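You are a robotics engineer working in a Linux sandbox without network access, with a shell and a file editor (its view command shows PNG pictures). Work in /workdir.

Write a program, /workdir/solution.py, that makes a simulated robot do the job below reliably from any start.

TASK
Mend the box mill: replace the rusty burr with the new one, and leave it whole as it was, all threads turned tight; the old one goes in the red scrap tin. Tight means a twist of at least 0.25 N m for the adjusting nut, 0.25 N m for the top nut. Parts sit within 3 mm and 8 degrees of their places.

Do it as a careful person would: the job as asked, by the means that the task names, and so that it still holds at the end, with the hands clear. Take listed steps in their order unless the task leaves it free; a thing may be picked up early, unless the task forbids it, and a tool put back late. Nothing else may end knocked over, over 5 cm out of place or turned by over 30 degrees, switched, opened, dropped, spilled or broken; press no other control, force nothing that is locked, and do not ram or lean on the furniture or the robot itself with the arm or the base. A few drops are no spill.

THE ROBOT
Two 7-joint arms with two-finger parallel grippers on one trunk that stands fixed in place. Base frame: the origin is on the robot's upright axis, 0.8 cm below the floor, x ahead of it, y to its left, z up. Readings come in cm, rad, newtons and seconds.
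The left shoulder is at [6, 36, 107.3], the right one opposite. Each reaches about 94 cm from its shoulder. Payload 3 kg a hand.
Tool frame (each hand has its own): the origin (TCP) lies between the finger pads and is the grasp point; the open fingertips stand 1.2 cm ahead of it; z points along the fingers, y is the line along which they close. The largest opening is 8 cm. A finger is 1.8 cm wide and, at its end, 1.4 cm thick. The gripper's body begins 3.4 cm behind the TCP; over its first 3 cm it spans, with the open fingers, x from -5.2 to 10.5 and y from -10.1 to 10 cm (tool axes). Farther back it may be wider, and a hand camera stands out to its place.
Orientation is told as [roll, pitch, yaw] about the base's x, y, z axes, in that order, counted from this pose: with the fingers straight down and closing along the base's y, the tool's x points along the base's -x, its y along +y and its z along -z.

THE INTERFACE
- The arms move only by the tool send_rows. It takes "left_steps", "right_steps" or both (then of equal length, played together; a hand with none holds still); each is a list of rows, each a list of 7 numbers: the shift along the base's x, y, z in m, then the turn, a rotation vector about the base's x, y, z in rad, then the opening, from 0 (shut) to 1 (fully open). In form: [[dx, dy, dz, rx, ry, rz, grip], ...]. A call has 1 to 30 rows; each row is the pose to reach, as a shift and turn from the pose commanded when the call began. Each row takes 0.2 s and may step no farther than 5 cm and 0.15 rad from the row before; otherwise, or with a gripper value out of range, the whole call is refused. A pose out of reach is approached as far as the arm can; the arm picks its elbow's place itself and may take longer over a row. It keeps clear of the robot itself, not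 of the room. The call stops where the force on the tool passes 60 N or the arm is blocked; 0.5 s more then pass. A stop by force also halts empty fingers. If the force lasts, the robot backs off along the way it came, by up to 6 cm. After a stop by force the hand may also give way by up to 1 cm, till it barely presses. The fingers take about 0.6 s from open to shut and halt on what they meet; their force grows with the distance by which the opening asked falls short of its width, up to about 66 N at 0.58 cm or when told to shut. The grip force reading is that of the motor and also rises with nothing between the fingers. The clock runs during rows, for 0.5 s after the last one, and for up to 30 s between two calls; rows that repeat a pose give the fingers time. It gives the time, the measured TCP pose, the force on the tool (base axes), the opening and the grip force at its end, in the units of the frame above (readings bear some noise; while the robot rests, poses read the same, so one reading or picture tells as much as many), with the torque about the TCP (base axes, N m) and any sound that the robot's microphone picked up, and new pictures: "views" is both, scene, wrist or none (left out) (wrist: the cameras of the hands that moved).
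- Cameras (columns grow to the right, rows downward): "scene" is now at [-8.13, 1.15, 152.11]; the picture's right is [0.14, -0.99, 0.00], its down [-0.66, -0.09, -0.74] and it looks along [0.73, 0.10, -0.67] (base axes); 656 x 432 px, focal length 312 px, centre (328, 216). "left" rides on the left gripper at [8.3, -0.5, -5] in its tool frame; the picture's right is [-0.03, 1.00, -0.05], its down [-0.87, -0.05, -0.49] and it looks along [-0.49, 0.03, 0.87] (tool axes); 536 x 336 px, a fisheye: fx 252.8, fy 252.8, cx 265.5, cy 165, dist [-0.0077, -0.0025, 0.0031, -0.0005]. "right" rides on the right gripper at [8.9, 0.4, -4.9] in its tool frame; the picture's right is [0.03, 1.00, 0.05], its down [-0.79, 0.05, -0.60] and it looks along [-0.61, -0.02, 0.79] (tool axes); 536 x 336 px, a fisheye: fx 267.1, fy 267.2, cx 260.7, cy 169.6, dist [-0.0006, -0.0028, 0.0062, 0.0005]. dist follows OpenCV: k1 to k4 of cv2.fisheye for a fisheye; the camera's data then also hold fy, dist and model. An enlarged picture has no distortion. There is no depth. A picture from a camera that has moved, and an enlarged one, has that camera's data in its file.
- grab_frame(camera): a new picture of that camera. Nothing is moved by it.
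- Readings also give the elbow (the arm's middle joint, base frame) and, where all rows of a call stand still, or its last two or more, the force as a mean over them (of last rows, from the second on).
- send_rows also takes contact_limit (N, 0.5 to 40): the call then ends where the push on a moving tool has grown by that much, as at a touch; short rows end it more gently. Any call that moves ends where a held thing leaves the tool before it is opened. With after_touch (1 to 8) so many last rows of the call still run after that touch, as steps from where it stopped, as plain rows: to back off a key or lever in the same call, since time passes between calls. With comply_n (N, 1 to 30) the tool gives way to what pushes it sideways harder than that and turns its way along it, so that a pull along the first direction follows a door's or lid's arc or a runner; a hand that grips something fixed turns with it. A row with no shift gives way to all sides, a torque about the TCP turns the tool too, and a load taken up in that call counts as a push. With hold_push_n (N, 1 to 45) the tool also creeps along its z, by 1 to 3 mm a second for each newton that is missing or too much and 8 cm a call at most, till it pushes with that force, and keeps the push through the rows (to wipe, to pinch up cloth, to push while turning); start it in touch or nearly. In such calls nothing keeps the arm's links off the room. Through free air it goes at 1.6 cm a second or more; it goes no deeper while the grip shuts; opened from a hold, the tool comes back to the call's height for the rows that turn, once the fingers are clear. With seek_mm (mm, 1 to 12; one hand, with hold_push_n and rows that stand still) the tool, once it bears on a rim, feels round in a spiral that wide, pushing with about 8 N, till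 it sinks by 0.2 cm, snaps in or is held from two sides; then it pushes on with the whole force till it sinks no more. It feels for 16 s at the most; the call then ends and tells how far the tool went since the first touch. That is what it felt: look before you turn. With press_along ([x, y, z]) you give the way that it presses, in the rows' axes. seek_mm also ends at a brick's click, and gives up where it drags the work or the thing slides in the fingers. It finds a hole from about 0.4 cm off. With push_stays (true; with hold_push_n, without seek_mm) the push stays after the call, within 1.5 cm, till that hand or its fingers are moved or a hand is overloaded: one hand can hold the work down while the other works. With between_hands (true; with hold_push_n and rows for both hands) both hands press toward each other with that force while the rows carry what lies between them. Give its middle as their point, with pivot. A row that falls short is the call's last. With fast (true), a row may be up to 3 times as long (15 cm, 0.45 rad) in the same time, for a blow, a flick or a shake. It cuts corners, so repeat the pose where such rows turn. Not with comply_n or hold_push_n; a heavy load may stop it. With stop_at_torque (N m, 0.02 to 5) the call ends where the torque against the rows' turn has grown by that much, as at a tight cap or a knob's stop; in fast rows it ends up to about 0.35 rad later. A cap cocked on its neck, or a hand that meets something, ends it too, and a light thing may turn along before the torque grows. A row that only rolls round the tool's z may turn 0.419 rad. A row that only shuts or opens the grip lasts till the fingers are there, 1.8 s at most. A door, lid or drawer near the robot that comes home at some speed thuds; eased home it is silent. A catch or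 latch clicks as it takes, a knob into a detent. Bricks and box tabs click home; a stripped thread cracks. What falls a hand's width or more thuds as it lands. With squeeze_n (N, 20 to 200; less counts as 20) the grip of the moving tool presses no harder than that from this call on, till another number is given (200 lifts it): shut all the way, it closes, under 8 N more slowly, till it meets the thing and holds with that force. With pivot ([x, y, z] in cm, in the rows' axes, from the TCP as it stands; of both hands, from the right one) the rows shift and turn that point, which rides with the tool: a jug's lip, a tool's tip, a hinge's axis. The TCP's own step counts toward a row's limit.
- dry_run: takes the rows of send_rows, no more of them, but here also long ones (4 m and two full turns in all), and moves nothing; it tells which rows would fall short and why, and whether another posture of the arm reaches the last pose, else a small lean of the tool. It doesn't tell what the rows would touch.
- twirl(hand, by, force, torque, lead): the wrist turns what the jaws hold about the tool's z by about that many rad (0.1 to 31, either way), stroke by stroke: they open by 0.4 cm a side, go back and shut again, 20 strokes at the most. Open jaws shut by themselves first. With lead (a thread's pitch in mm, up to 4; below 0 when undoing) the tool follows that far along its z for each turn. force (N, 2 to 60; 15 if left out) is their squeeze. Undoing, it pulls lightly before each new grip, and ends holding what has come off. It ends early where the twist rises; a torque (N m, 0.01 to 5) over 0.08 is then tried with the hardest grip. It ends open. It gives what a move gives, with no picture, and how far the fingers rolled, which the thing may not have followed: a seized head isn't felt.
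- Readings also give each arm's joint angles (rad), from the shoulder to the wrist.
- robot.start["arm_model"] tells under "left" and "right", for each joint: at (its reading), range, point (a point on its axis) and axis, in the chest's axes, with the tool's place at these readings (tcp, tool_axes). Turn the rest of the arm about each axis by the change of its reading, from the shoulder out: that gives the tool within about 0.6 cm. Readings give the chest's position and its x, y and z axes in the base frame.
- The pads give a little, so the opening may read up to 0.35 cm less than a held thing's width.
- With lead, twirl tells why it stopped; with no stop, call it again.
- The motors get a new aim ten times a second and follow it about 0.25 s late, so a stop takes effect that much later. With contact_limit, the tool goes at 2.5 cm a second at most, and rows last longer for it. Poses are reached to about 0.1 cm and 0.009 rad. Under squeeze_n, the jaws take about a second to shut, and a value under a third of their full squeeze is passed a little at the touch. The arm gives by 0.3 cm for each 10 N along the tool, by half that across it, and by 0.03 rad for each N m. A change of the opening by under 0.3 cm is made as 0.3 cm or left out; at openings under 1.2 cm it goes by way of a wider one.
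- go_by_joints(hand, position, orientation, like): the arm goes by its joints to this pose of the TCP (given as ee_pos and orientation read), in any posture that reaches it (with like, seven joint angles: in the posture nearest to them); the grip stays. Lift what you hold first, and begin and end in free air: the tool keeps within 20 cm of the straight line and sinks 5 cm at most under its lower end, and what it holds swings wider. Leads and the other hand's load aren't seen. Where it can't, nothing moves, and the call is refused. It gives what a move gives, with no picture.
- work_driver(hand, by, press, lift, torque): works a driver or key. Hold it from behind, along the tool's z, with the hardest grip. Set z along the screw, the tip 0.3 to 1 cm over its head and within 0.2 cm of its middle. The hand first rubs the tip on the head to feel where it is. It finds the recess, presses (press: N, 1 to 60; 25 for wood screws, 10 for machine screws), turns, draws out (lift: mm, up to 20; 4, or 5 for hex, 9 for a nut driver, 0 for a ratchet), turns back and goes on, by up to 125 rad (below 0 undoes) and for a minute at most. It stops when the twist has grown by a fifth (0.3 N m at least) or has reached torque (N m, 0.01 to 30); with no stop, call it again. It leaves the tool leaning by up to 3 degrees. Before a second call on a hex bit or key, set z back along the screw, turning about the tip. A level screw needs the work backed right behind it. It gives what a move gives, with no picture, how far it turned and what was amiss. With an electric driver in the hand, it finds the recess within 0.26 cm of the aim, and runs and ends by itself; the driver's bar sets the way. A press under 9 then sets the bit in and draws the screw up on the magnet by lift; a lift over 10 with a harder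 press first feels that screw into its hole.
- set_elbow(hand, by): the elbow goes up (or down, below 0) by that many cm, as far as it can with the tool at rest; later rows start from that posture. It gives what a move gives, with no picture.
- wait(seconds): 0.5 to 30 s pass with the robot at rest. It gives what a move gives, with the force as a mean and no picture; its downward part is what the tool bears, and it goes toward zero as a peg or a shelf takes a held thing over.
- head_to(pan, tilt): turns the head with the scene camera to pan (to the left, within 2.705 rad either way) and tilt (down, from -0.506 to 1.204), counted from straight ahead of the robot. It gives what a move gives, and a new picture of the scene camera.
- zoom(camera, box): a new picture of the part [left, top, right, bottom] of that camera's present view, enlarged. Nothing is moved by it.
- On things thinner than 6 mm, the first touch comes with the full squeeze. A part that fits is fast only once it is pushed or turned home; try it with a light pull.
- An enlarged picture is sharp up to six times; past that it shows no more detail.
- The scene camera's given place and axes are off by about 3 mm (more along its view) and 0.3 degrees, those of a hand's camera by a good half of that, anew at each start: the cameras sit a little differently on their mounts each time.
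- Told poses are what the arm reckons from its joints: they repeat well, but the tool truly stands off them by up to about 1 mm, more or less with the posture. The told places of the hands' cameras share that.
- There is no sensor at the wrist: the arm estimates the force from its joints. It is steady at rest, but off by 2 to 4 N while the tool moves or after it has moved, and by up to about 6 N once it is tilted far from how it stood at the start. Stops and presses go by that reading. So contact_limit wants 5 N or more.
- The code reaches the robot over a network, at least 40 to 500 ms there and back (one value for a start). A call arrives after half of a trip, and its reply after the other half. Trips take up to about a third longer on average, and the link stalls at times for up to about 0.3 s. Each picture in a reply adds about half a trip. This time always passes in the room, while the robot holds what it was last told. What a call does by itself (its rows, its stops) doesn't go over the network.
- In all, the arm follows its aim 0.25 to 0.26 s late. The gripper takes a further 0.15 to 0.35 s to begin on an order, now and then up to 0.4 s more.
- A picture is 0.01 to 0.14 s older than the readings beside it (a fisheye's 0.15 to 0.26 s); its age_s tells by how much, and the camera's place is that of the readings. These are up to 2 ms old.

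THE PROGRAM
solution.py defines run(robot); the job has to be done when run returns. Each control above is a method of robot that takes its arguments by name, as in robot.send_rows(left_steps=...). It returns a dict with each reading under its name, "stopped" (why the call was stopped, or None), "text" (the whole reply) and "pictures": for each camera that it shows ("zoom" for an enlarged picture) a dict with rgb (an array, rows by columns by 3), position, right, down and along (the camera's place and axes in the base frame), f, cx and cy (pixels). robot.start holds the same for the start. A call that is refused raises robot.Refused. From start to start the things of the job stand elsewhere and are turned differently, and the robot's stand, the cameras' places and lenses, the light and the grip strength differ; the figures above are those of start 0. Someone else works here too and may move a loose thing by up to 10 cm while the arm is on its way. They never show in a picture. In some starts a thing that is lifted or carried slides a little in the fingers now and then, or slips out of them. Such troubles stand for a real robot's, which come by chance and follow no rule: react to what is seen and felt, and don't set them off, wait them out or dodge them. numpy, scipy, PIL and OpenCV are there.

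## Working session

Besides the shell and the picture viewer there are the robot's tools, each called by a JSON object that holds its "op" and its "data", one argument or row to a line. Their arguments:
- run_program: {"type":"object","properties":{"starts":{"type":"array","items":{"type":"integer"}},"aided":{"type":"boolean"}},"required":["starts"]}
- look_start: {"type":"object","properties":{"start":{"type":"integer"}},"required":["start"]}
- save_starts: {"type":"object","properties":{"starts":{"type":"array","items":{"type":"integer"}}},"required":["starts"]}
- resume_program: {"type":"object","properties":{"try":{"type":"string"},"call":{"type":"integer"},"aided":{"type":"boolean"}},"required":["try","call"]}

Start 0 reads:
t: 0.0
left_ee_pos: [41.46, 33.05, 111.84]
left_orientation: [0.0, 0.0, 0.0]
left_wrist_force: [0.1, 0.0, 0.0]
left_wrist_torque: [0.0, 0.0, 0.0]
left_width: 8.0
left_gripper_force: 0.0
left_joint angles: [0.051, -0.639, 0.028, 2.55, 0.017, 1.23, 0.066]
left_elbow: [-6.22, 36.4, 137.59]
right_ee_pos: [40.62, -6.38, 110.41]
right_orientation: [0.0, -0.002, -0.002]
right_wrist_force: [-0.1, -0.1, 0.1]
right_wrist_torque: [0.0, -0.01, 0.01]
right_width: 8.0
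right_gripper_force: 0.0
right_joint angles: [0.559, -0.305, 0.138, 2.311, 0.045, 1.133, 0.672]
right_elbow: [4.0, -35.91, 139.88]
chest position: [-0.02, -0.02, 107.28]
chest axes: [[1.0, 0.0, 0.0], [0.0, 1.0, 0.0], [0.0, 0.0, 1.0]]
head pan, tilt: [0.14, 0.737]
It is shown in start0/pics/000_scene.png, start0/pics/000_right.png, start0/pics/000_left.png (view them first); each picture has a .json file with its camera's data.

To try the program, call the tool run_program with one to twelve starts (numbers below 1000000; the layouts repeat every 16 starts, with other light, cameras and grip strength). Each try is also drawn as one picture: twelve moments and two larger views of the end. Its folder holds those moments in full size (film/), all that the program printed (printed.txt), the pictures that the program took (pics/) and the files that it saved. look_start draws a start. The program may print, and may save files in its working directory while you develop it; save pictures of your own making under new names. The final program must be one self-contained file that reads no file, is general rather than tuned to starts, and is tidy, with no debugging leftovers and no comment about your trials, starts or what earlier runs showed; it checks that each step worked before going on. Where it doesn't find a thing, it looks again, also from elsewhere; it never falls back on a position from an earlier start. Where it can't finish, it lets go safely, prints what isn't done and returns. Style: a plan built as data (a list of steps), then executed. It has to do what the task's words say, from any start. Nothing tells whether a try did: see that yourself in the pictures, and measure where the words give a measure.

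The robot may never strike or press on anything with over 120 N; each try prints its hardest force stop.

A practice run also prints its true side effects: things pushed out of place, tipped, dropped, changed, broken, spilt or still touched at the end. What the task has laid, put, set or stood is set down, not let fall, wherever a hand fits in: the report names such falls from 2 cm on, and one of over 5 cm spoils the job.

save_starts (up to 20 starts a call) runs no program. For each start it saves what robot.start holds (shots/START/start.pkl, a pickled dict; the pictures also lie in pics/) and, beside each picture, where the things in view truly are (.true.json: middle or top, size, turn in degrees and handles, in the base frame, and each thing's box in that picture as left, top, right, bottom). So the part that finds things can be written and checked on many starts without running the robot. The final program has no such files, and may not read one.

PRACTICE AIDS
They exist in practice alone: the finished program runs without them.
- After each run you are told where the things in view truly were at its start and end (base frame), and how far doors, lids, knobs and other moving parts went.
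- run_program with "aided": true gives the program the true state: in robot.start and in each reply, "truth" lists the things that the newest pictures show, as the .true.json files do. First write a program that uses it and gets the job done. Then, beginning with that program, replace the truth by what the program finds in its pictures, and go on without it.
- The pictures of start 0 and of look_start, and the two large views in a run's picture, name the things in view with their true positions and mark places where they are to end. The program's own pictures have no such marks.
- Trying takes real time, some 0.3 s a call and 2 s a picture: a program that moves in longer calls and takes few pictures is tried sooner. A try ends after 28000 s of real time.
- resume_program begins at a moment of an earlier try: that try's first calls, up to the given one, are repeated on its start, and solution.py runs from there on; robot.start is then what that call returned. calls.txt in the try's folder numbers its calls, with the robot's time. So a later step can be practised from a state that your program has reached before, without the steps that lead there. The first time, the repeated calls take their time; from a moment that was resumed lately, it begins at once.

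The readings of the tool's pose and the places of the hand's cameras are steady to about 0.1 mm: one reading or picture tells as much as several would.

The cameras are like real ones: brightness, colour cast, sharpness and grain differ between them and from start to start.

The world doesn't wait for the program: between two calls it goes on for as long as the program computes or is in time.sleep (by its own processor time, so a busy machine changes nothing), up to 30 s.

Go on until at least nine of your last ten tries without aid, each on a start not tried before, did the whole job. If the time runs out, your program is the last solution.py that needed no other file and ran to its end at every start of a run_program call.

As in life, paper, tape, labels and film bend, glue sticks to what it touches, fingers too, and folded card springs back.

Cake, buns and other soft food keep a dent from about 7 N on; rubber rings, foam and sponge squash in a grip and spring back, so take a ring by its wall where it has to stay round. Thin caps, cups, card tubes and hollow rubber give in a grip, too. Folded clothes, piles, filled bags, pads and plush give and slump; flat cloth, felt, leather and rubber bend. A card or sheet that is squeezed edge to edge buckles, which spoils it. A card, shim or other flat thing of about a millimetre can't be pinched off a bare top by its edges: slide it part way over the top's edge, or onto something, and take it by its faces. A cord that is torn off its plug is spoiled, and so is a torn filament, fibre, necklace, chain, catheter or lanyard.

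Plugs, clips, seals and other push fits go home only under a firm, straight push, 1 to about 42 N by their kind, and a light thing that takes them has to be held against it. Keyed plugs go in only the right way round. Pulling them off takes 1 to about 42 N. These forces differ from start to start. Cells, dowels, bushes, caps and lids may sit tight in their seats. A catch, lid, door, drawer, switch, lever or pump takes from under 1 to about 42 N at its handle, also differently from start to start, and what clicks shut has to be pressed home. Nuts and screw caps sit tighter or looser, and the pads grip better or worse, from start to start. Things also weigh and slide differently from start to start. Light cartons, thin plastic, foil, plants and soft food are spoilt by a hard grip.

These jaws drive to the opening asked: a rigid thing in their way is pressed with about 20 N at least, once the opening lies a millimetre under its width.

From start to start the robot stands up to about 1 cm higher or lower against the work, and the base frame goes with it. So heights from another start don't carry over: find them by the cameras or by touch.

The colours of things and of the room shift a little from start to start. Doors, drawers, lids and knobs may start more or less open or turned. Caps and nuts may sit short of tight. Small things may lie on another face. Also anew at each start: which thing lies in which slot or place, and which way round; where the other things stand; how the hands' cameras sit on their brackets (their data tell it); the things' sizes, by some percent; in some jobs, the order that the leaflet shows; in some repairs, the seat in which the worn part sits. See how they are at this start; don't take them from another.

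```bash
cd /workdir; ls -laR . | head -50; cat start0/pics/*.json; nproc; python3 -V
```

```text
.:
total 16
drwxr-xr-x  4 agent agent 4096 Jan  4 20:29 .
drwxr-xr-x 22 root  root  4096 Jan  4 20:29 ..
drwxr-xr-x  2 agent agent 4096 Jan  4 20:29 pics
drwxr-xr-x  3 agent agent 4096 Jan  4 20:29 start0

./pics:
total 8
drwxr-xr-x 2 agent agent 4096 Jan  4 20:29 .
drwxr-xr-x 4 agent agent 4096 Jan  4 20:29 ..

./start0:
total 12
drwxr-xr-x 3 agent agent 4096 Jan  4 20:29 .
drwxr-xr-x 4 agent agent 4096 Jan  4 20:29 ..
drwxr-xr-x 2 agent agent 4096 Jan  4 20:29 pics

./start0/pics:
total 944
drwxr-xr-x 2 agent agent   4096 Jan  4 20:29 .
drwxr-xr-x 3 agent agent   4096 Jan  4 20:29 ..
-rw-r--r-- 1 agent agent    271 Jan  1  1970 000_left.json
-rw-r--r-- 1 agent agent 246979 Jan  1  1970 000_left.png
-rw-r--r-- 1 agent agent    273 Jan  1  1970 000_right.json
-rw-r--r-- 1 agent agent 257771 Jan  1  1970 000_right.png
-rw-r--r-- 1 agent agent    195 Jan  1  1970 000_scene.json
-rw-r--r-- 1 agent agent 438254 Jan  1  1970 000_scene.png
{"position": [33.09, 32.58, 116.9], "right": [0.0274, 0.9983, 0.0524], "down": [0.872, -0.0495, 0.487], "along": [0.4887, 0.0323, -0.8718], "f": 252.8, "cx": 265.5, "cy": 165.0, "fy": 252.8, "dist": [-0.0077, -0.0025, 0.0031, -0.0005], "model": "fisheye", "age_s": 0.223}{"position": [31.59, -6.09, 115.29], "right": [-0.0269, 0.9985, -0.0471], "down": [0.7942, 0.05, 0.6056], "along": [0.6071, -0.0211, -0.7944], "f": 267.1, "cx": 260.7, "cy": 169.6, "fy": 267.2, "dist": [-0.0006, -0.0028, 0.0062, 0.0005], "model": "fisheye", "age_s": 0.243}{"position": [-8.13, 1.15, 152.11], "right": [0.1387, -0.9903, 0.0], "down": [-0.6648, -0.0931, -0.7412], "along": [0.7341, 0.1028, -0.6713], "f": 312.1, "cx": 328.0, "cy": 216.0, "age_s": 0.113}2
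Python 3.13.15
```

View /workdir/start0/pics/000_scene.png

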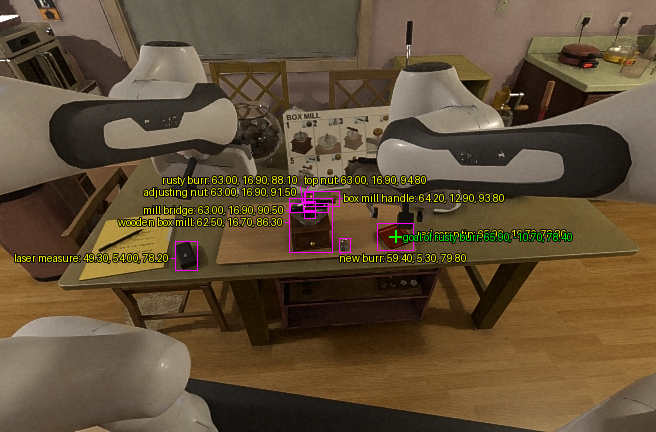

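View /workdir/start0/pics/000_right.png

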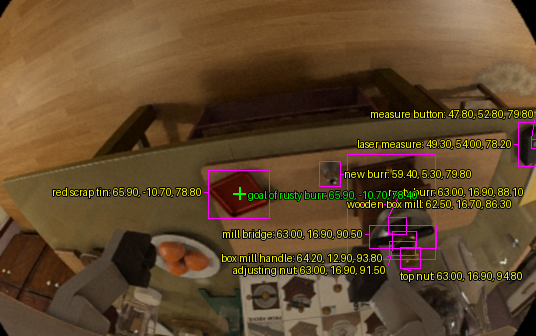

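View /workdir/start0/pics/000_left.png

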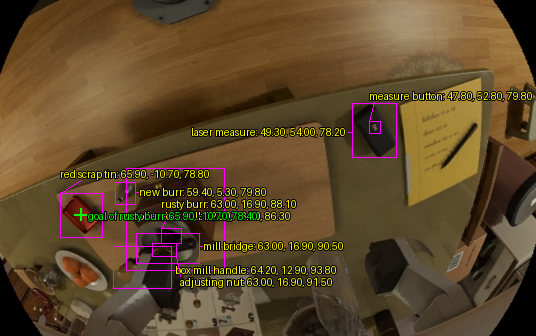

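{"op": "save_starts", "data": {
  "starts": [0,1,2,3,4,5,6,7,8,9,10,11,12,13,14,15]
}}

```text
shots/0: start.pkl, pics/000_scene.true.json, pics/000_right.true.json, pics/000_left.true.json
shots/1: start.pkl, pics/000_scene.true.json, pics/000_right.true.json, pics/000_left.true.json
shots/2: start.pkl, pics/000_scene.true.json, pics/000_right.true.json, pics/000_left.true.json
shots/3: start.pkl, pics/000_scene.true.json, pics/000_right.true.json, pics/000_left.true.json
shots/4: start.pkl, pics/000_scene.true.json, pics/000_right.true.json, pics/000_left.true.json
shots/5: start.pkl, pics/000_scene.true.json, pics/000_right.true.json, pics/000_left.true.json
shots/6: start.pkl, pics/000_scene.true.json, pics/000_right.true.json, pics/000_left.true.json
shots/7: start.pkl, pics/000_scene.true.json, pics/000_right.true.json, pics/000_left.true.json
shots/8: start.pkl, pics/000_scene.true.json, pics/000_right.true.json, pics/000_left.true.json
shots/9: start.pkl, pics/000_scene.true.json, pics/000_right.true.json, pics/000_left.true.json
shots/10: start.pkl, pics/000_scene.true.json, pics/000_right.true.json, pics/000_left.true.json
shots/11: start.pkl, pics/000_scene.true.json, pics/000_right.true.json, pics/000_left.true.json
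shots/12: start.pkl, pics/000_scene.true.json, pics/000_right.true.json, pics/000_left.true.json
shots/13: start.pkl, pics/000_scene.true.json, pics/000_right.true.json, pics/000_left.true.json
shots/14: start.pkl, pics/000_scene.true.json, pics/000_right.true.json, pics/000_left.true.json
shots/15: start.pkl, pics/000_scene.true.json, pics/000_right.true.json, pics/000_left.true.json
```

```bash
cd /workdir; cat > solution.py <<'EOF'
import numpy as np
from PIL import Image
def run(robot):
    s = robot.start
    print({k:(v if k not in('pictures',) else list(v)) for k,v in s.items()})
    r = robot.zoom(camera="scene", box=[275,100,405,190])
    print(r['text'])
    r = robot.zoom(camera="scene", box=[265,185,375,260])
    r = robot.zoom(camera="right", box=[310,150,450,280])
    print({k:(v if k!='rgb' else v.shape) for k,v in r['pictures']['zoom'].items()})
    print([m for m in dir(robot) if not m.startswith('_')])
EOF
```

```text
(no output)
```

{"op": "run_program", "data": {
  "starts": [0],
  "aided": true
}}

```text
start 0: the program ran to its end; ended at 0 s after 3 calls; force stops 0; side effects: none; picture: runs/002_start0/film.png
truly, at the start (base frame, cm): wooden box mill middle [62.5, 16.7, 86.3], turned -73.0 degrees; new burr middle [59.4, 5.3, 79.8], turned 20.0 degrees; mill bridge middle [63.0, 16.9, 90.5], turned -73.0 degrees; box mill handle middle [64.2, 12.9, 93.8], turned -73.0 degrees; adjusting nut middle [63.0, 16.9, 91.5], turned -73.0 degrees; top nut middle [63.0, 16.9, 94.8], turned 178.0 degrees; rusty burr middle [63.0, 16.9, 88.1], turned -73.0 degrees; red scrap tin top [65.9, -10.7, 78.4], turned 123.0 degrees; measure button middle [47.8, 52.8, 79.8], slid to -0.0 (shut 0.0, open 0.3); laser measure middle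 [49.3, 54.0, 78.2], turned 38.0 degrees; red scrap tin middle [65.9, -10.7, 78.8], turned 33.0 degrees
truly, at the end (base frame, cm): wooden box mill middle [62.5, 16.7, 86.3], turned -73.0 degrees; new burr middle [59.4, 5.3, 79.8], turned 20.0 degrees; mill bridge middle [63.0, 16.9, 90.5], turned -73.0 degrees; box mill handle middle [64.2, 12.9, 93.8], turned -73.0 degrees; adjusting nut middle [63.0, 16.9, 91.5], turned -73.0 degrees; top nut middle [63.0, 16.9, 94.8], turned 178.0 degrees; rusty burr middle [63.0, 16.9, 88.1], turned -73.0 degrees; red scrap tin top [65.9, -10.7, 78.4], turned 123.0 degrees; measure button middle [47.8, 52.8, 79.8], slid to -0.0 (shut 0.0, open 0.3); laser measure middle [49.3, 54.0, 78.2], turned 38.0 degrees; red scrap tin middle [65.9, -10.7, 78.8], turned 33.0 degrees
truly, parts that move: measure button slides from 0 (shut) to 3 (open) mm: -0 at the start, -0 to -0 on the way, -0 at the end
3.6, 3.6, 3.5], 'yaw': -73.0, 'tilt': 0, 'foot_top_z': [86.3, 89.9]}, {'name': 'red scrap tin', 'top': [65.9, -10.7, 78.4], 'size': [7.9, 7.9], 'yaw': 123.0}, {'name': 'measure button', 'centre': [47.8, 52.8, 79.8], 'handles': [[47.8, 52.8, 80.0]], 'moves': 'slides', 'axis': [0.0, 0.0, -1.0], 'now': -0.0, 'shut_open': [0.0, 0.3]}, {'name': 'laser measure', 'centre': [49.3, 54.0, 78.2], 'size': [9.5, 4.7, 2.9], 'yaw': 38.0, 'tilt': 0, 'foot_top_z': [76.8, 79.7]}, {'name': 'red scrap tin', 'centre': [65.9, -10.7, 78.8], 'size': [8.9, 8.9, 1.7], 'yaw': 33.0, 'tilt': 0, 'foot_top_z': [78.0, 79.7]}], 'pictures': ['scene', 'right', 'left'], 'arm_model': {'left': {'at': [0.05044, -0.63792, 0.0274, 2.5494, 0.01745, 1.22976, 0.06685], 'range': [[-2.86234, 2.86234], [-1.72788, 1.72788], [-2.86234, 2.86234], [0.10472, 3.03687], [-2.86234, 2.86234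], [-0.57596, 3.12414], [-3.64774, 2.07694]], 'point': [[6.0, 36.0, 0.0], [6.0, 36.0, 0.0], [-12.79, 36.95, 25.39], [-6.19, 36.39, 30.3], [32.66, 33.65, 25.23], [32.66, 33.65, 25.23], [41.45, 33.06, 14.54]], 'axis': [[0.0, 0.0, -1.0], [0.0505, 0.9987, 0.0], [0.5948, -0.0301, -0.8033], [0.0724, 0.9972, 0.0163], [-0.9404, 0.0628, 0.3343], [0.0666, 0.9978, -0.0001], [-0.0002, 0.0001, 1.0]], 'slides': [False, False, False, False, False, False, False], 'tcp': [41.45, 33.06, 4.54], 'tool_axes': [[-1.0, -0.0001, -0.0002], [-0.0001, 1.0, -0.0001], [0.0002, -0.0001, -1.0]]}, 'right': {'at': [0.55833, -0.30526, 0.13806, 2.31134, 0.04573, 1.13202, 0.6723], 'range': [[-2.86234, 2.86234], [-1.72788, 1.72788], [-2.86234, 2.86234], [0.10472, 3.03687], [-2.86234, 2.86234], [-0.57596, 3.12414], [-3.64774, 2.07694]], 'point': [[6.0, -36.0, 0.0], [6.0, -36.0, 0.0], [-2.06, -41.03, 30.14], [3.95, -35.94, 32.59], [33.7, -11.86, 23.79], [33.7, -11.86, 23.79], [40.61, -6.38, 13.1]], 'axis': [[0.0, 0.0, 1.0], [-0.5297, 0.8482, 0.0], [-0.255, -0.1592, 0.9538], [-0.636, 0.7706, -0.0414], [0.7096, 0.563, -0.4238], [-0.6215, 0.7834, 0.0], [0.0009, 0.0007, -1.0]], 'slides': [False, False, False, False, False, False, False], 'tcp': [40.61, -6.37, 3.1], 'tool_axes': [[-1.0, 0.0016, -0.0009], [0.0016, 1.0, 0.0007], [0.0009, 0.0007, -1.0]]}}}
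4.80 times; it has an f, cx and cy of its own
{'position': array([ 31.59,  -6.09, 115.29]), 'right': array([-0.027 ,  0.9985, -0.047 ]), 'down': array([0.7942, 0.05  , 0.6056]), 'along': array([ 0.6071, -0.0211, -0.7944]), 'f': 725.1, 'cx': -135.7, 'cy': 104.3, 'age_s': 0.235, 'rgb': (536, 536, 3)}
['Refused', 'start']
```

```bash
cd /workdir; ls -R runs | head -50; cat shots/0/pics/000_scene.true.json; echo; head -c 3500 runs/002_start0/printed.txt
```

```text
runs:
002_start0

runs/002_start0:
calls.txt
film
film.png
pics
printed.txt
solution.py

runs/002_start0/film:
00_0s.png
01_0s.png
02_0s.png
03_0s.png
04_0s.png
05_0s.png
06_0s.png
07_0s.png
08_0s.png
09_0s.png
10_0s.png
11_0s.png

runs/002_start0/pics:
000_left.json
000_left.png
000_right.json
000_right.png
000_scene.json
000_scene.png
001_zoom.json
001_zoom.png
002_zoom.json
002_zoom.png
003_zoom.json
003_zoom.png
{"time_s": 0.0, "things": [{"name": "wooden box mill", "centre": [62.5, 16.7, 86.3], "size": [12.7, 13.6, 16.7], "yaw": -73.0, "tilt": 0, "foot_top_z": [78.0, 94.7], "box": [289, 198, 332, 252]}, {"name": "new burr", "centre": [59.4, 5.3, 79.8], "size": [3.6, 3.6, 3.5], "yaw": 20.0, "tilt": 0, "foot_top_z": [78.0, 81.5], "box": [339, 238, 350, 252]}, {"name": "mill bridge", "centre": [63.0, 16.9, 90.5], "size": [11.6, 2.8, 1.0], "yaw": -73.0, "tilt": 0, "foot_top_z": [90.0, 91.0], "box": [290, 203, 328, 212]}, {"name": "box mill handle", "centre": [64.2, 12.9, 93.8], "size": [10.2, 2.7, 4.3], "yaw": -73.0, "tilt": 7, "foot_top_z": [91.0, 96.6], "box": [305, 191, 339, 206]}, {"name": "adjusting nut", "centre": [63.0, 16.9, 91.5], "size": [3.6, 3.6, 1.1], "yaw": -73.0, "tilt": 0, "foot_top_z": [91.0, 92.0], "box": [303, 201, 315, 210]}, {"name": "top nut", "centre": [63.0, 16.9, 94.8], "size": [2.6, 2.6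, 2.3], "yaw": 178.0, "tilt": 0, "foot_top_z": [93.7, 95.9], "box": [304, 192, 313, 202]}, {"name": "rusty burr", "centre": [63.0, 16.9, 88.1], "size": [3.6, 3.6, 3.5], "yaw": -73.0, "tilt": 0, "foot_top_z": [86.3, 89.9], "box": [304, 211, 315, 218]}, {"name": "red scrap tin", "top": [65.9, -10.7, 78.4], "size": [7.9, 7.9], "yaw": 123.0}, {"name": "measure button", "centre": [47.8, 52.8, 79.8], "handles": [[47.8, 52.8, 80.0]], "moves": "slides", "axis": [0.0, 0.0, -1.0], "now": -0.0, "shut_open": [0.0, 0.3]}, {"name": "laser measure", "centre": [49.3, 54.0, 78.2], "size": [9.5, 4.7, 2.9], "yaw": 38.0, "tilt": 0, "foot_top_z": [76.8, 79.7], "box": [175, 241, 197, 270]}, {"name": "red scrap tin", "centre": [65.9, -10.7, 78.8], "size": [8.9, 8.9, 1.7], "yaw": 33.0, "tilt": 0, "foot_top_z": [78.0, 79.7], "box": [377, 223, 413, 250]}]}
{'stopped': None, 'text': 't: 0.0\nleft_ee_pos: [41.46, 33.05, 111.84]\nleft_orientation: [0.0, 0.0, 0.0]\nleft_wrist_force: [0.1, 0.0, 0.0]\nleft_wrist_torque: [0.0, 0.0, 0.0]\nleft_width: 8.0\nleft_gripper_force: 0.0\nleft_joint angles: [0.051, -0.639, 0.028, 2.55, 0.017, 1.23, 0.066]\nleft_elbow: [-6.22, 36.4, 137.59]\nright_ee_pos: [40.62, -6.38, 110.41]\nright_orientation: [0.0, -0.002, -0.002]\nright_wrist_force: [-0.1, -0.1, 0.1]\nright_wrist_torque: [0.0, -0.01, 0.01]\nright_width: 8.0\nright_gripper_force: 0.0\nright_joint angles: [0.559, -0.305, 0.138, 2.311, 0.045, 1.133, 0.672]\nright_elbow: [4.0, -35.91, 139.88]\nchest position: [-0.02, -0.02, 107.28]\nchest axes: [[1.0, 0.0, 0.0], [0.0, 1.0, 0.0], [0.0, 0.0, 1.0]]\nhead pan, tilt: [0.14, 0.737]', 't': 0.0, 'left_ee_pos': [41.46, 33.05, 111.84], 'left_orientation': [0.0, 0.0, 0.0], 'left_wrist_force': [0.1, 0.0, 0.0], 'left_wrist_torque': [0.0, 0.0, 0.0], 'left_width': 8.0, 'left_gripper_force':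 0.0, 'left_joint angles': [0.051, -0.639, 0.028, 2.55, 0.017, 1.23, 0.066], 'left_elbow': [-6.22, 36.4, 137.59], 'right_ee_pos': [40.62, -6.38, 110.41], 'right_orientation': [0.0, -0.002, -0.002], 'right_wrist_force': [-0.1, -0.1, 0.1], 'right_wrist_torque': [0.0, -0.01, 0.01], 'right_width': 8.0, 'right_gripper_force': 0.0, 'right_joint angles': [0.559, -0.305, 0.138, 2.311, 0.045, 1.133, 0.672], 'right_elbow': [4.0, -35.91, 139.88], 'chest position': [-0.02, -0.02, 107.28], 'chest axes': [[1.0, 0.0, 0.0], [0.0, 1.0, 0.0], [0.0, 0.0, 1.0]], 'head pan, tilt': [0.14, 0.737], 'truth': [{'name': 'wooden box mill', 'centre': [62.5, 16.7, 86.3], 'size': [12.7, 13.6, 16.7], 'yaw': -73.0, 'tilt': 0, 'foot_top_z': [78.0, 94.7]}, {'name': 'new burr', 'centre': [59.4, 5.3, 79.8], 'size': [3.6, 3.6, 3.5], 'yaw': 20.0, 'tilt': 0, 'foot_top_z': [78.0, 81.5]}, {'name': 'mill bridge', 'centre': [63.0, 16.9, 90.5], 'size': [11.6, 2.8, 1.0], 'yaw': -73.0, 'tilt': 0, 'foot_top_z': [90.0, 91.0]}, {'name': 'box mill handle', 'centre': [64.2, 12.9, 93.8], 'size': [10.2, 2.7, 4.3], 'yaw': -73.0, 'tilt': 7, 'foot_top_z': [91.0, 96.6]}, {'name': 'adjusting nut', 'centre': [63.0, 16.9, 91.5], 'size': [3.6, 3.6, 1.1], 'yaw': -73.0, 'tilt': 0, 'foot_top_z': [91.0, 92.0]}, {'name': 'top nut', 'centre': [63.0, 16.9, 94.8], 'size': [2.6, 2.6, 2.3], 'yaw': 178.0, 'tilt': 0, 'foot_top_z': [93.7, 95.9]}, {'name': 'rusty burr', 'centre': [63.0, 16.9, 88.1], 'size': [3.6, 3.6, 3.5], 'yaw': -73.0, 'tilt': 0, 'foot_top_z': [86.3, 89.9]}, {'name': 'red scrap tin', 'top': [65.9, -10.7, 78.4], 'size': [7.9, 7.9], 'yaw': 123.0}, {'name': 'measure button', 'centre': [47.8, 52.8, 79.8], 'handles': [[47.8, 52.8, 80.0]], 'moves': 'slides', 'axis': [0.0, 0.0, -1.0], 'now': -0.0, 'shut_open': [0.0, 0.3]}, {'name': 'laser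 measure', 'centre': [49.3, 54.0, 78.2], 'size': [9.5, 4.7, 2.9], 'yaw': 38.0, 'tilt': 0, 'foot_top_z': [76.8, 79.7]}, {'name': 'red scrap tin', 'centre': [65.9, -10.7, 78.8], 'size': [8.9, 8.9, 1.7], 'yaw': 33.0, 'tilt': 0, 'foot_top_z': [78.0, 79.7]}], 'pictures': ['scene', 'right', 'left'], 'arm_model': {'left': {'at': [0.05044, -0.63792, 0.0274, 2.5494, 0.01745, 1.22976, 0.06685], 'range': [[-2.86234, 2.86234], [-1.72788, 1.72788], [-2.86234, 2.86234], [0.10472, 3.03687], [-2.86234, 2.86234], [-0.57596, 3.12414], [-3.64774, 2.07694]], 'point': [[6.0, 36.0, 0.0], [6.0, 36.0, 0.0], [-12.79, 36.95, 25.39], [-6.19, 36.39, 30.3], [32.66, 33.65, 25.23], [32.66, 33.65, 25.23], [41.45, 33.06, 14.54]], 'axis': [[0.0, 
```

View /workdir/runs/002_start0/pics/001_zoom.png

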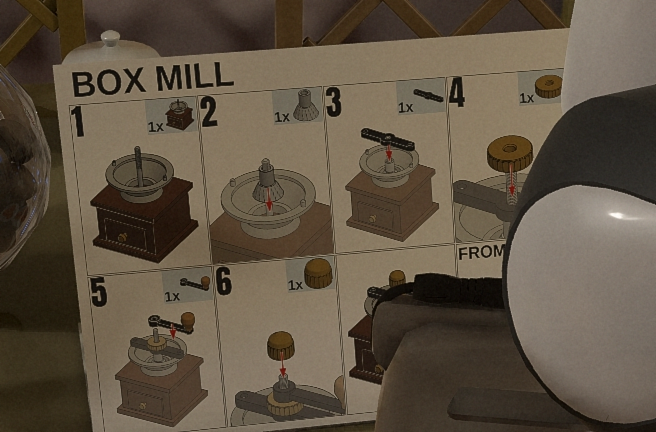

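View /workdir/runs/002_start0/pics/002_zoom.png

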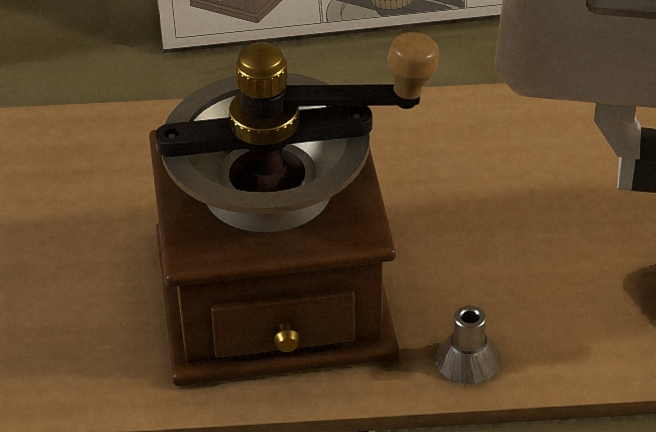

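View /workdir/runs/002_start0/pics/003_zoom.png

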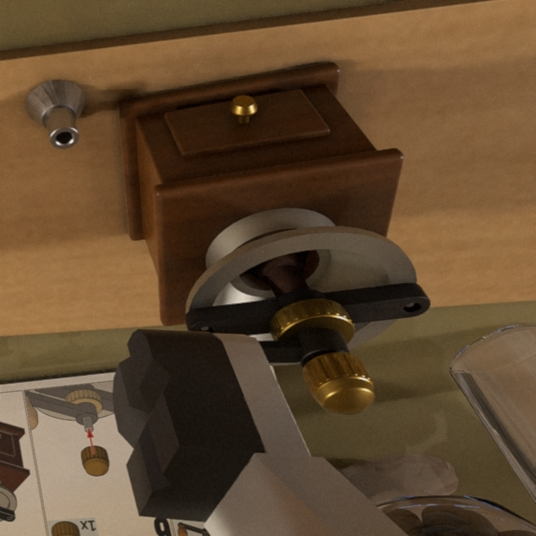

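View /workdir/runs/002_start0/film.png

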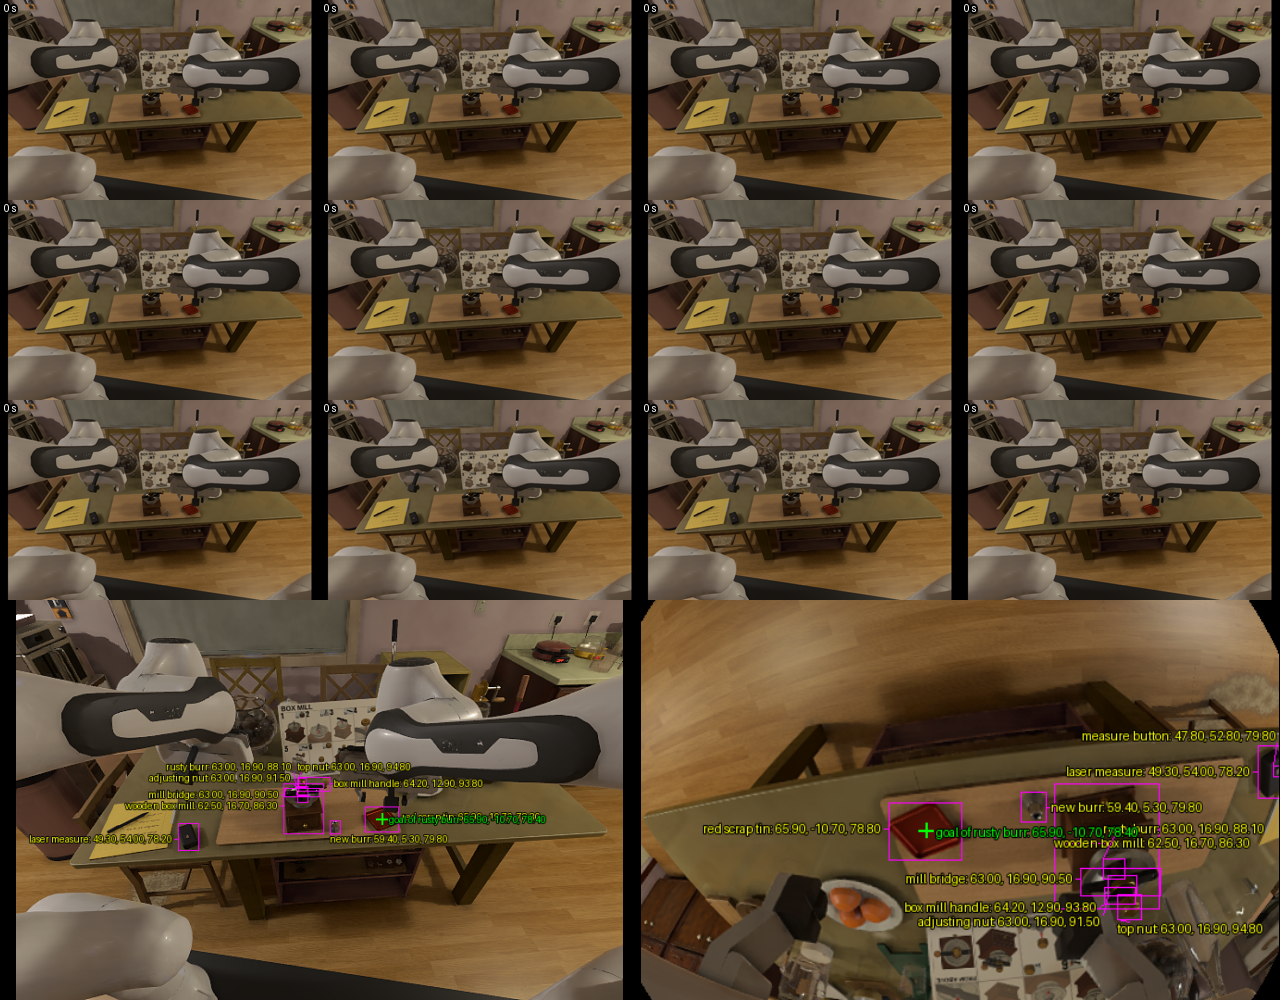

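```bash
cd /workdir; cat > t1.py <<'EOF'
import json,pickle,numpy as np
from PIL import Image
ims=[]
for s in range(16):
    d=pickle.load(open(f'shots/{s}/start.pkl','rb'))
    th={}
    for c in ('scene','right','left'):
        for t in json.load(open(f'shots/{s}/pics/000_{c}.true.json'))['things']:
            if 'centre' in t and 'size' in t: th[t['name']]=t
    print('---',s,d['left_ee_pos'],d['right_ee_pos'],d['head pan, tilt'],d['chest position'])
    print('; '.join(f"{n[:9]} {t['centre']} {t['size']} {t['yaw']:.0f}"+(f" t{t['tilt']}" if t['tilt'] else '') for n,t in th.items()).replace(', ',','))
    ims.append(d['pictures']['scene']['rgb'])
for k in range(2):
    rows=[np.hstack([im[70:330,100:560] for im in ims[k*8+i*2:k*8+i*2+2]]) for i in range(4)]
    Image.fromarray(np.vstack(rows)).resize((1380,1560)).save(f'pics/all{k}.png')
EOF
python3 t1.py
```

```text
--- 0 [41.46, 33.05, 111.84] [40.62, -6.38, 110.41] [0.14, 0.737] [-0.02, -0.02, 107.28]
wooden bo [62.5,16.7,86.3] [12.7,13.6,16.7] -73; new burr [59.4,5.3,79.8] [3.6,3.6,3.5] 20; mill brid [63.0,16.9,90.5] [11.6,2.8,1.0] -73; box mill  [64.2,12.9,93.8] [10.2,2.7,4.3] -73 t7; adjusting [63.0,16.9,91.5] [3.6,3.6,1.1] -73; top nut [63.0,16.9,94.8] [2.6,2.6,2.3] 178; rusty bur [63.0,16.9,88.1] [3.6,3.6,3.5] -73; laser mea [49.3,54.0,78.2] [9.5,4.7,2.9] 38; red scrap [65.9,-10.7,78.8] [8.9,8.9,1.7] 33
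--- 1 [63.11, 14.56, 110.69] [50.67, -43.46, 112.56] [-0.342, 0.738] [0.0, 0.01, 107.31]
wooden bo [69.7,-14.3,85.9] [12.2,13.1,16.1] -102; new burr [63.3,-26.2,79.5] [3.5,3.5,3.4] -147; mill brid [70.2,-14.4,89.8] [11.2,2.7,0.9] -102; box mill  [69.4,-18.2,93.3] [9.8,2.6,4.1] -102 t2; adjusting [70.2,-14.4,90.8] [3.5,3.5,1.0] -102; top nut [70.2,-14.4,93.7] [2.5,2.5,2.2] 132; rusty bur [70.2,-14.4,87.6] [3.5,3.5,3.4] -102; red scrap [67.3,-36.7,78.7] [9.2,9.2,1.7] 176; laser mea [81.3,26.6,77.9] [8.4,4.1,2.5] 0; mending b [76.6,-12.1,77.2] [63.0,27.9,1.1] -103
--- 2 [45.6, 26.74, 111.74] [53.66, -24.16, 112.29] [0.005, 0.74] [-0.01, -0.01, 107.31]
wooden bo [73.1,6.7,84.1] [11.8,12.6,15.6] -71; new burr [58.2,3.6,78.0] [3.4,3.4,3.3] 92; mill brid [73.5,6.8,87.9] [10.8,2.6,0.9] -71; box mill  [74.7,3.3,91.3] [9.5,2.5,4.0] -71 t1; adjusting [73.5,6.8,88.9] [3.4,3.4,1.0] -71; top nut [73.5,6.8,91.7] [2.4,2.4,2.1] 25; rusty bur [73.5,6.8,85.7] [3.4,3.4,3.3] -71; red scrap [65.1,-13.9,77.1] [9.1,9.1,1.5] -157
--- 3 [60.88, 19.44, 112.59] [50.47, -35.66, 106.57] [-0.283, 0.742] [0.0, -0.01, 107.28]
wooden bo [79.7,-5.8,84.4] [12.1,13.0,16.1] -125; new burr [65.0,-16.6,78.1] [3.5,3.5,3.4] -160; mill brid [80.1,-6.0,88.4] [11.1,2.7,0.9] -125; box mill  [77.8,-9.2,91.7] [9.8,2.6,4.1] -125 t4; adjusting [80.1,-6.0,89.4] [3.5,3.5,1.0] -125; top nut [80.1,-6.0,92.3] [2.5,2.5,2.2] -77; rusty bur [80.1,-6.0,86.1] [3.5,3.5,3.4] -125; red scrap [64.0,-33.7,77.2] [9.0,9.0,1.6] 124; orange ha [72.2,-57.4,77.9] [6.8,6.8,3.3] 42 t9; laser mea [83.1,28.6,76.7] [9.7,4.7,2.9] 23; bottle st [103.5,10.7,107.7] [3.6,3.6,2.9] 48
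--- 4 [58.13, 23.37, 111.37] [47.94, -19.5, 108.66] [0.026, 0.735] [0.01, -0.01, 107.31]
wooden bo [75.0,10.6,83.6] [10.9,11.7,14.4] -84; new burr [61.5,-8.6,77.9] [3.1,3.1,3.0] 19; mill brid [75.4,10.6,87.1] [10.0,2.4,0.8] -84; box mill  [75.7,7.2,90.3] [8.8,2.3,3.7] -84; adjusting [75.4,10.6,88.0] [3.1,3.1,0.9] -84; top nut [75.4,10.6,90.5] [2.2,2.2,1.9] -84; rusty bur [75.4,10.6,85.1] [3.1,3.1,3.0] -84; red scrap [68.2,-18.1,77.2] [9.3,9.3,1.6] -94; mending b [78.0,7.5,75.8] [64.4,29.9,1.2] -99; laser mea [72.4,47.9,76.5] [9.0,4.4,2.7] 12
--- 5 [41.95, 29.93, 112.44] [48.47, -1.01, 114.59] [0.204, 0.768] [-0.01, 0.01, 107.3]
wooden bo [58.4,21.3,83.9] [11.5,12.3,15.2] -56; new burr [63.2,5.7,77.9] [3.3,3.3,3.2] -10; mill brid [58.7,21.5,87.7] [10.5,2.5,0.9] -56; box mill  [60.7,18.6,91.0] [9.2,2.4,3.9] -56 t1; adjusting [58.7,21.5,88.6] [3.3,3.3,1.0] -56; top nut [58.7,21.5,91.3] [2.3,2.3,2.0] 19; rusty bur [58.7,21.5,85.5] [3.3,3.3,3.2] -56; red scrap [70.0,-1.8,77.2] [9.1,9.1,1.7] 3; mending b [65.7,22.4,75.8] [63.3,29.6,1.1] -78
--- 6 [55.88, 30.81, 108.75] [51.9, -8.17, 113.98] [0.056, 0.7] [0.01, -0.01, 107.28]
wooden bo [70.7,16.8,86.2] [12.2,13.0,16.1] -108; new burr [68.3,5.1,79.8] [3.5,3.5,3.4] -134; mill brid [71.2,16.7,90.1] [11.1,2.7,0.9] -108; box mill  [70.0,13.1,93.7] [9.8,2.6,4.1] -108; adjusting [71.2,16.7,91.1] [3.5,3.5,1.0] -108; top nut [71.2,16.7,93.9] [2.5,2.5,2.2] -108; rusty bur [71.2,16.7,87.9] [3.5,3.5,3.4] -108; laser mea [72.3,49.3,78.4] [9.5,4.7,2.9] -19; red scrap [68.9,-13.9,78.9] [8.7,8.7,1.5] 162; mending b [76.5,9.8,77.5] [62.0,29.1,1.2] -94
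--- 7 [39.69, 42.57, 114.68] [64.96, -1.91, 109.48] [0.243, 0.775] [-0.01, 0.0, 107.3]
wooden bo [61.2,29.1,84.6] [11.8,12.7,15.6] -77; new burr [57.7,9.1,78.4] [3.4,3.4,3.3] 120; mill brid [61.6,29.2,88.4] [10.8,2.6,0.9] -77; box mill  [62.5,25.5,91.7] [9.5,2.5,4.0] -77 t5; adjusting [61.6,29.2,89.4] [3.4,3.4,1.0] -77; top nut [61.6,29.2,92.3] [2.4,2.4,2.1] 10; rusty bur [61.6,29.2,86.2] [3.4,3.4,3.3] -77; red scrap [62.0,-1.5,77.6] [9.5,9.5,1.6] 122; orange ha [95.3,-10.6,78.1] [6.7,6.7,3.2] 51 t9; mending b [65.4,23.6,76.1] [61.2,29.0,1.2] -82; laser mea [51.2,62.8,76.9] [9.0,4.4,2.7] -16; fruit pla [93.0,-13.5,76.6] [19.4,19.4,2.0] 51
--- 8 [61.69, 13.42, 110.55] [49.29, -23.92, 109.85] [-0.234, 0.763] [0.01, -0.01, 107.3]
wooden bo [68.0,-3.8,84.5] [11.0,11.8,14.5] -68; new burr [60.1,-17.1,78.7] [3.2,3.2,3.1] 64; mill brid [68.4,-3.6,88.0] [10.1,2.4,0.8] -68; box mill  [69.7,-6.9,91.1] [8.8,2.3,3.7] -68 t5; adjusting [68.4,-3.6,88.9] [3.2,3.2,0.9] -68; top nut [68.4,-3.6,91.6] [2.2,2.2,2.0] 28; rusty bur [68.4,-3.6,86.0] [3.2,3.2,3.1] -68; red scrap [67.3,-29.3,78.0] [8.7,8.7,1.6] 16; laser mea [68.7,31.9,77.5] [9.3,4.5,2.8] -14; mending b [74.1,-7.7,76.6] [61.5,29.9,1.1] -96
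--- 9 [42.07, 38.57, 107.75] [52.37, -0.55, 107.73] [0.096, 0.714] [0.02, 0.01, 107.31]
wooden bo [72.6,25.9,84.4] [11.3,12.1,14.9] -101; new burr [67.7,13.8,78.5] [3.2,3.2,3.1] -73; mill brid [73.0,25.9,88.0] [10.3,2.5,0.9] -101; box mill  [72.3,22.4,91.3] [9.1,2.4,3.8] -101; adjusting [73.0,25.9,88.9] [3.2,3.2,1.0] -101; top nut [73.0,25.9,91.6] [2.3,2.3,2.0] -101; rusty bur [73.0,25.9,85.9] [3.2,3.2,3.1] -101; red scrap [64.2,0.3,77.7] [8.7,8.7,1.5] -89; laser mea [61.9,61.5,77.1] [9.2,4.5,2.7] -4; mending b [70.6,23.4,76.3] [65.6,28.3,1.2] -86
--- 10 [42.66, 50.33, 110.66] [48.36, 3.9, 115.05] [0.384, 0.709] [0.01, -0.0, 107.29]
wooden bo [58.0,44.0,85.4] [11.9,12.7,15.7] -57; new burr [61.3,32.7,79.3] [3.4,3.4,3.3] 135; mill brid [58.4,44.2,89.3] [10.9,2.6,0.9] -57; box mill  [60.5,41.0,92.6] [9.6,2.5,4.0] -57 t4; adjusting [58.4,44.2,90.3] [3.4,3.4,1.0] -57; top nut [58.4,44.2,93.2] [2.4,2.4,2.1] -41; rusty bur [58.4,44.2,87.1] [3.4,3.4,3.3] -57; bottle st [76.9,71.9,108.8] [3.6,3.6,2.9] 55; red scrap [67.1,8.8,78.4] [8.4,8.4,1.6] 53; laser mea [53.5,73.8,77.9] [9.6,4.7,2.9] -11; mending b [62.6,34.5,77.0] [63.5,28.3,1.2] -76
--- 11 [55.7, 38.77, 110.27] [40.61, -6.01, 111.02] [0.056, 0.742] [-0.01, -0.01, 107.3]
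wooden bo [73.9,21.8,85.7] [12.7,13.7,16.8] -88; new burr [62.4,22.1,79.1] [3.7,3.7,3.6] 133; mill brid [74.3,21.8,89.9] [11.7,2.8,1.0] -88; box mill  [74.4,17.8,93.6] [10.2,2.7,4.3] -88; adjusting [74.3,21.8,90.9] [3.7,3.7,1.1] -88; top nut [74.3,21.8,93.9] [2.6,2.6,2.3] -88; rusty bur [74.3,21.8,87.5] [3.7,3.7,3.6] -88; mending b [73.3,25.3,76.7] [65.2,28.7,1.2] -89; laser mea [58.5,63.8,77.4] [8.8,4.3,2.6] 16
--- 12 [50.87, 23.98, 115.59] [54.82, -12.38, 113.27] [0.014, 0.693] [-0.01, -0.01, 107.28]
wooden bo [74.2,14.0,84.7] [11.3,12.2,15.0] -106; new burr [65.2,-6.0,78.8] [3.3,3.3,3.2] -121; mill brid [74.6,13.9,88.4] [10.4,2.5,0.9] -106; box mill  [73.6,10.4,91.5] [9.1,2.4,3.8] -106 t5; adjusting [74.6,13.9,89.3] [3.3,3.3,1.0] -106; top nut [74.6,13.9,92.2] [2.3,2.3,2.0] 50; rusty bur [74.6,13.9,86.3] [3.3,3.3,3.2] -106; red scrap [73.7,-11.7,78.0] [9.7,9.7,1.6] 38
--- 13 [52.91, 24.58, 111.12] [59.0, -23.81, 110.3] [-0.202, 0.771] [-0.0, 0.0, 107.29]
wooden bo [70.6,1.8,83.9] [11.0,11.8,14.5] -115; new burr [57.1,-9.0,78.1] [3.2,3.2,3.1] 2; mill brid [70.9,1.7,87.5] [10.1,2.4,0.8] -115; box mill  [69.5,-1.5,90.7] [8.9,2.3,3.7] -115; adjusting [70.9,1.7,88.4] [3.2,3.2,0.9] -115; top nut [70.9,1.7,90.9] [2.2,2.2,2.0] -115; rusty bur [70.9,1.7,85.4] [3.2,3.2,3.1] -115; red scrap [61.7,-25.0,77.4] [9.7,9.7,1.5] 1; laser mea [64.0,37.8,76.8] [8.6,4.2,2.6] -10; mending b [69.6,-4.2,76.1] [65.3,29.2,1.1] -93; bottle st [94.1,32.2,104.7] [3.3,3.3,2.6] 30
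--- 14 [54.03, 32.87, 116.18] [47.83, -8.3, 116.75] [0.098, 0.7] [-0.01, -0.01, 107.28]
wooden bo [77.1,20.4,84.8] [12.7,13.6,16.8] -108; new burr [66.7,-4.9,78.2] [3.7,3.7,3.6] 167; mill brid [77.5,20.2,89.0] [11.6,2.8,1.0] -108; box mill  [76.3,16.4,92.7] [10.2,2.7,4.3] -108; adjusting [77.5,20.2,90.0] [3.7,3.7,1.1] -108; top nut [77.5,20.2,93.0] [2.6,2.6,2.3] -108; rusty bur [77.5,20.2,86.6] [3.7,3.7,3.6] -108
--- 15 [57.95, 38.86, 106.85] [63.46, -23.09, 114.59] [0.035, 0.696] [-0.01, -0.02, 107.31]
wooden bo [78.8,14.1,85.5] [11.9,12.8,15.8] -100; new burr [64.1,6.1,79.3] [3.4,3.4,3.3] -138; mill brid [79.2,14.0,89.4] [10.9,2.6,0.9] -100; box mill  [78.5,10.3,92.8] [9.6,2.5,4.0] -100 t2; adjusting [79.2,14.0,90.3] [3.4,3.4,1.0] -100; top nut [79.2,14.0,93.2] [2.4,2.4,2.1] 102; rusty bur [79.2,14.0,87.2] [3.4,3.4,3.3] -100; laser mea [69.9,50.1,77.8] [9.4,4.6,2.8] 20; red scrap [66.0,-13.4,78.4] [8.7,8.7,1.6] -178; bottle st [101.4,33.6,107.3] [3.5,3.5,2.7] 13; orange ha [85.6,-37.1,79.1] [7.0,7.0,3.4] 44 t9
```

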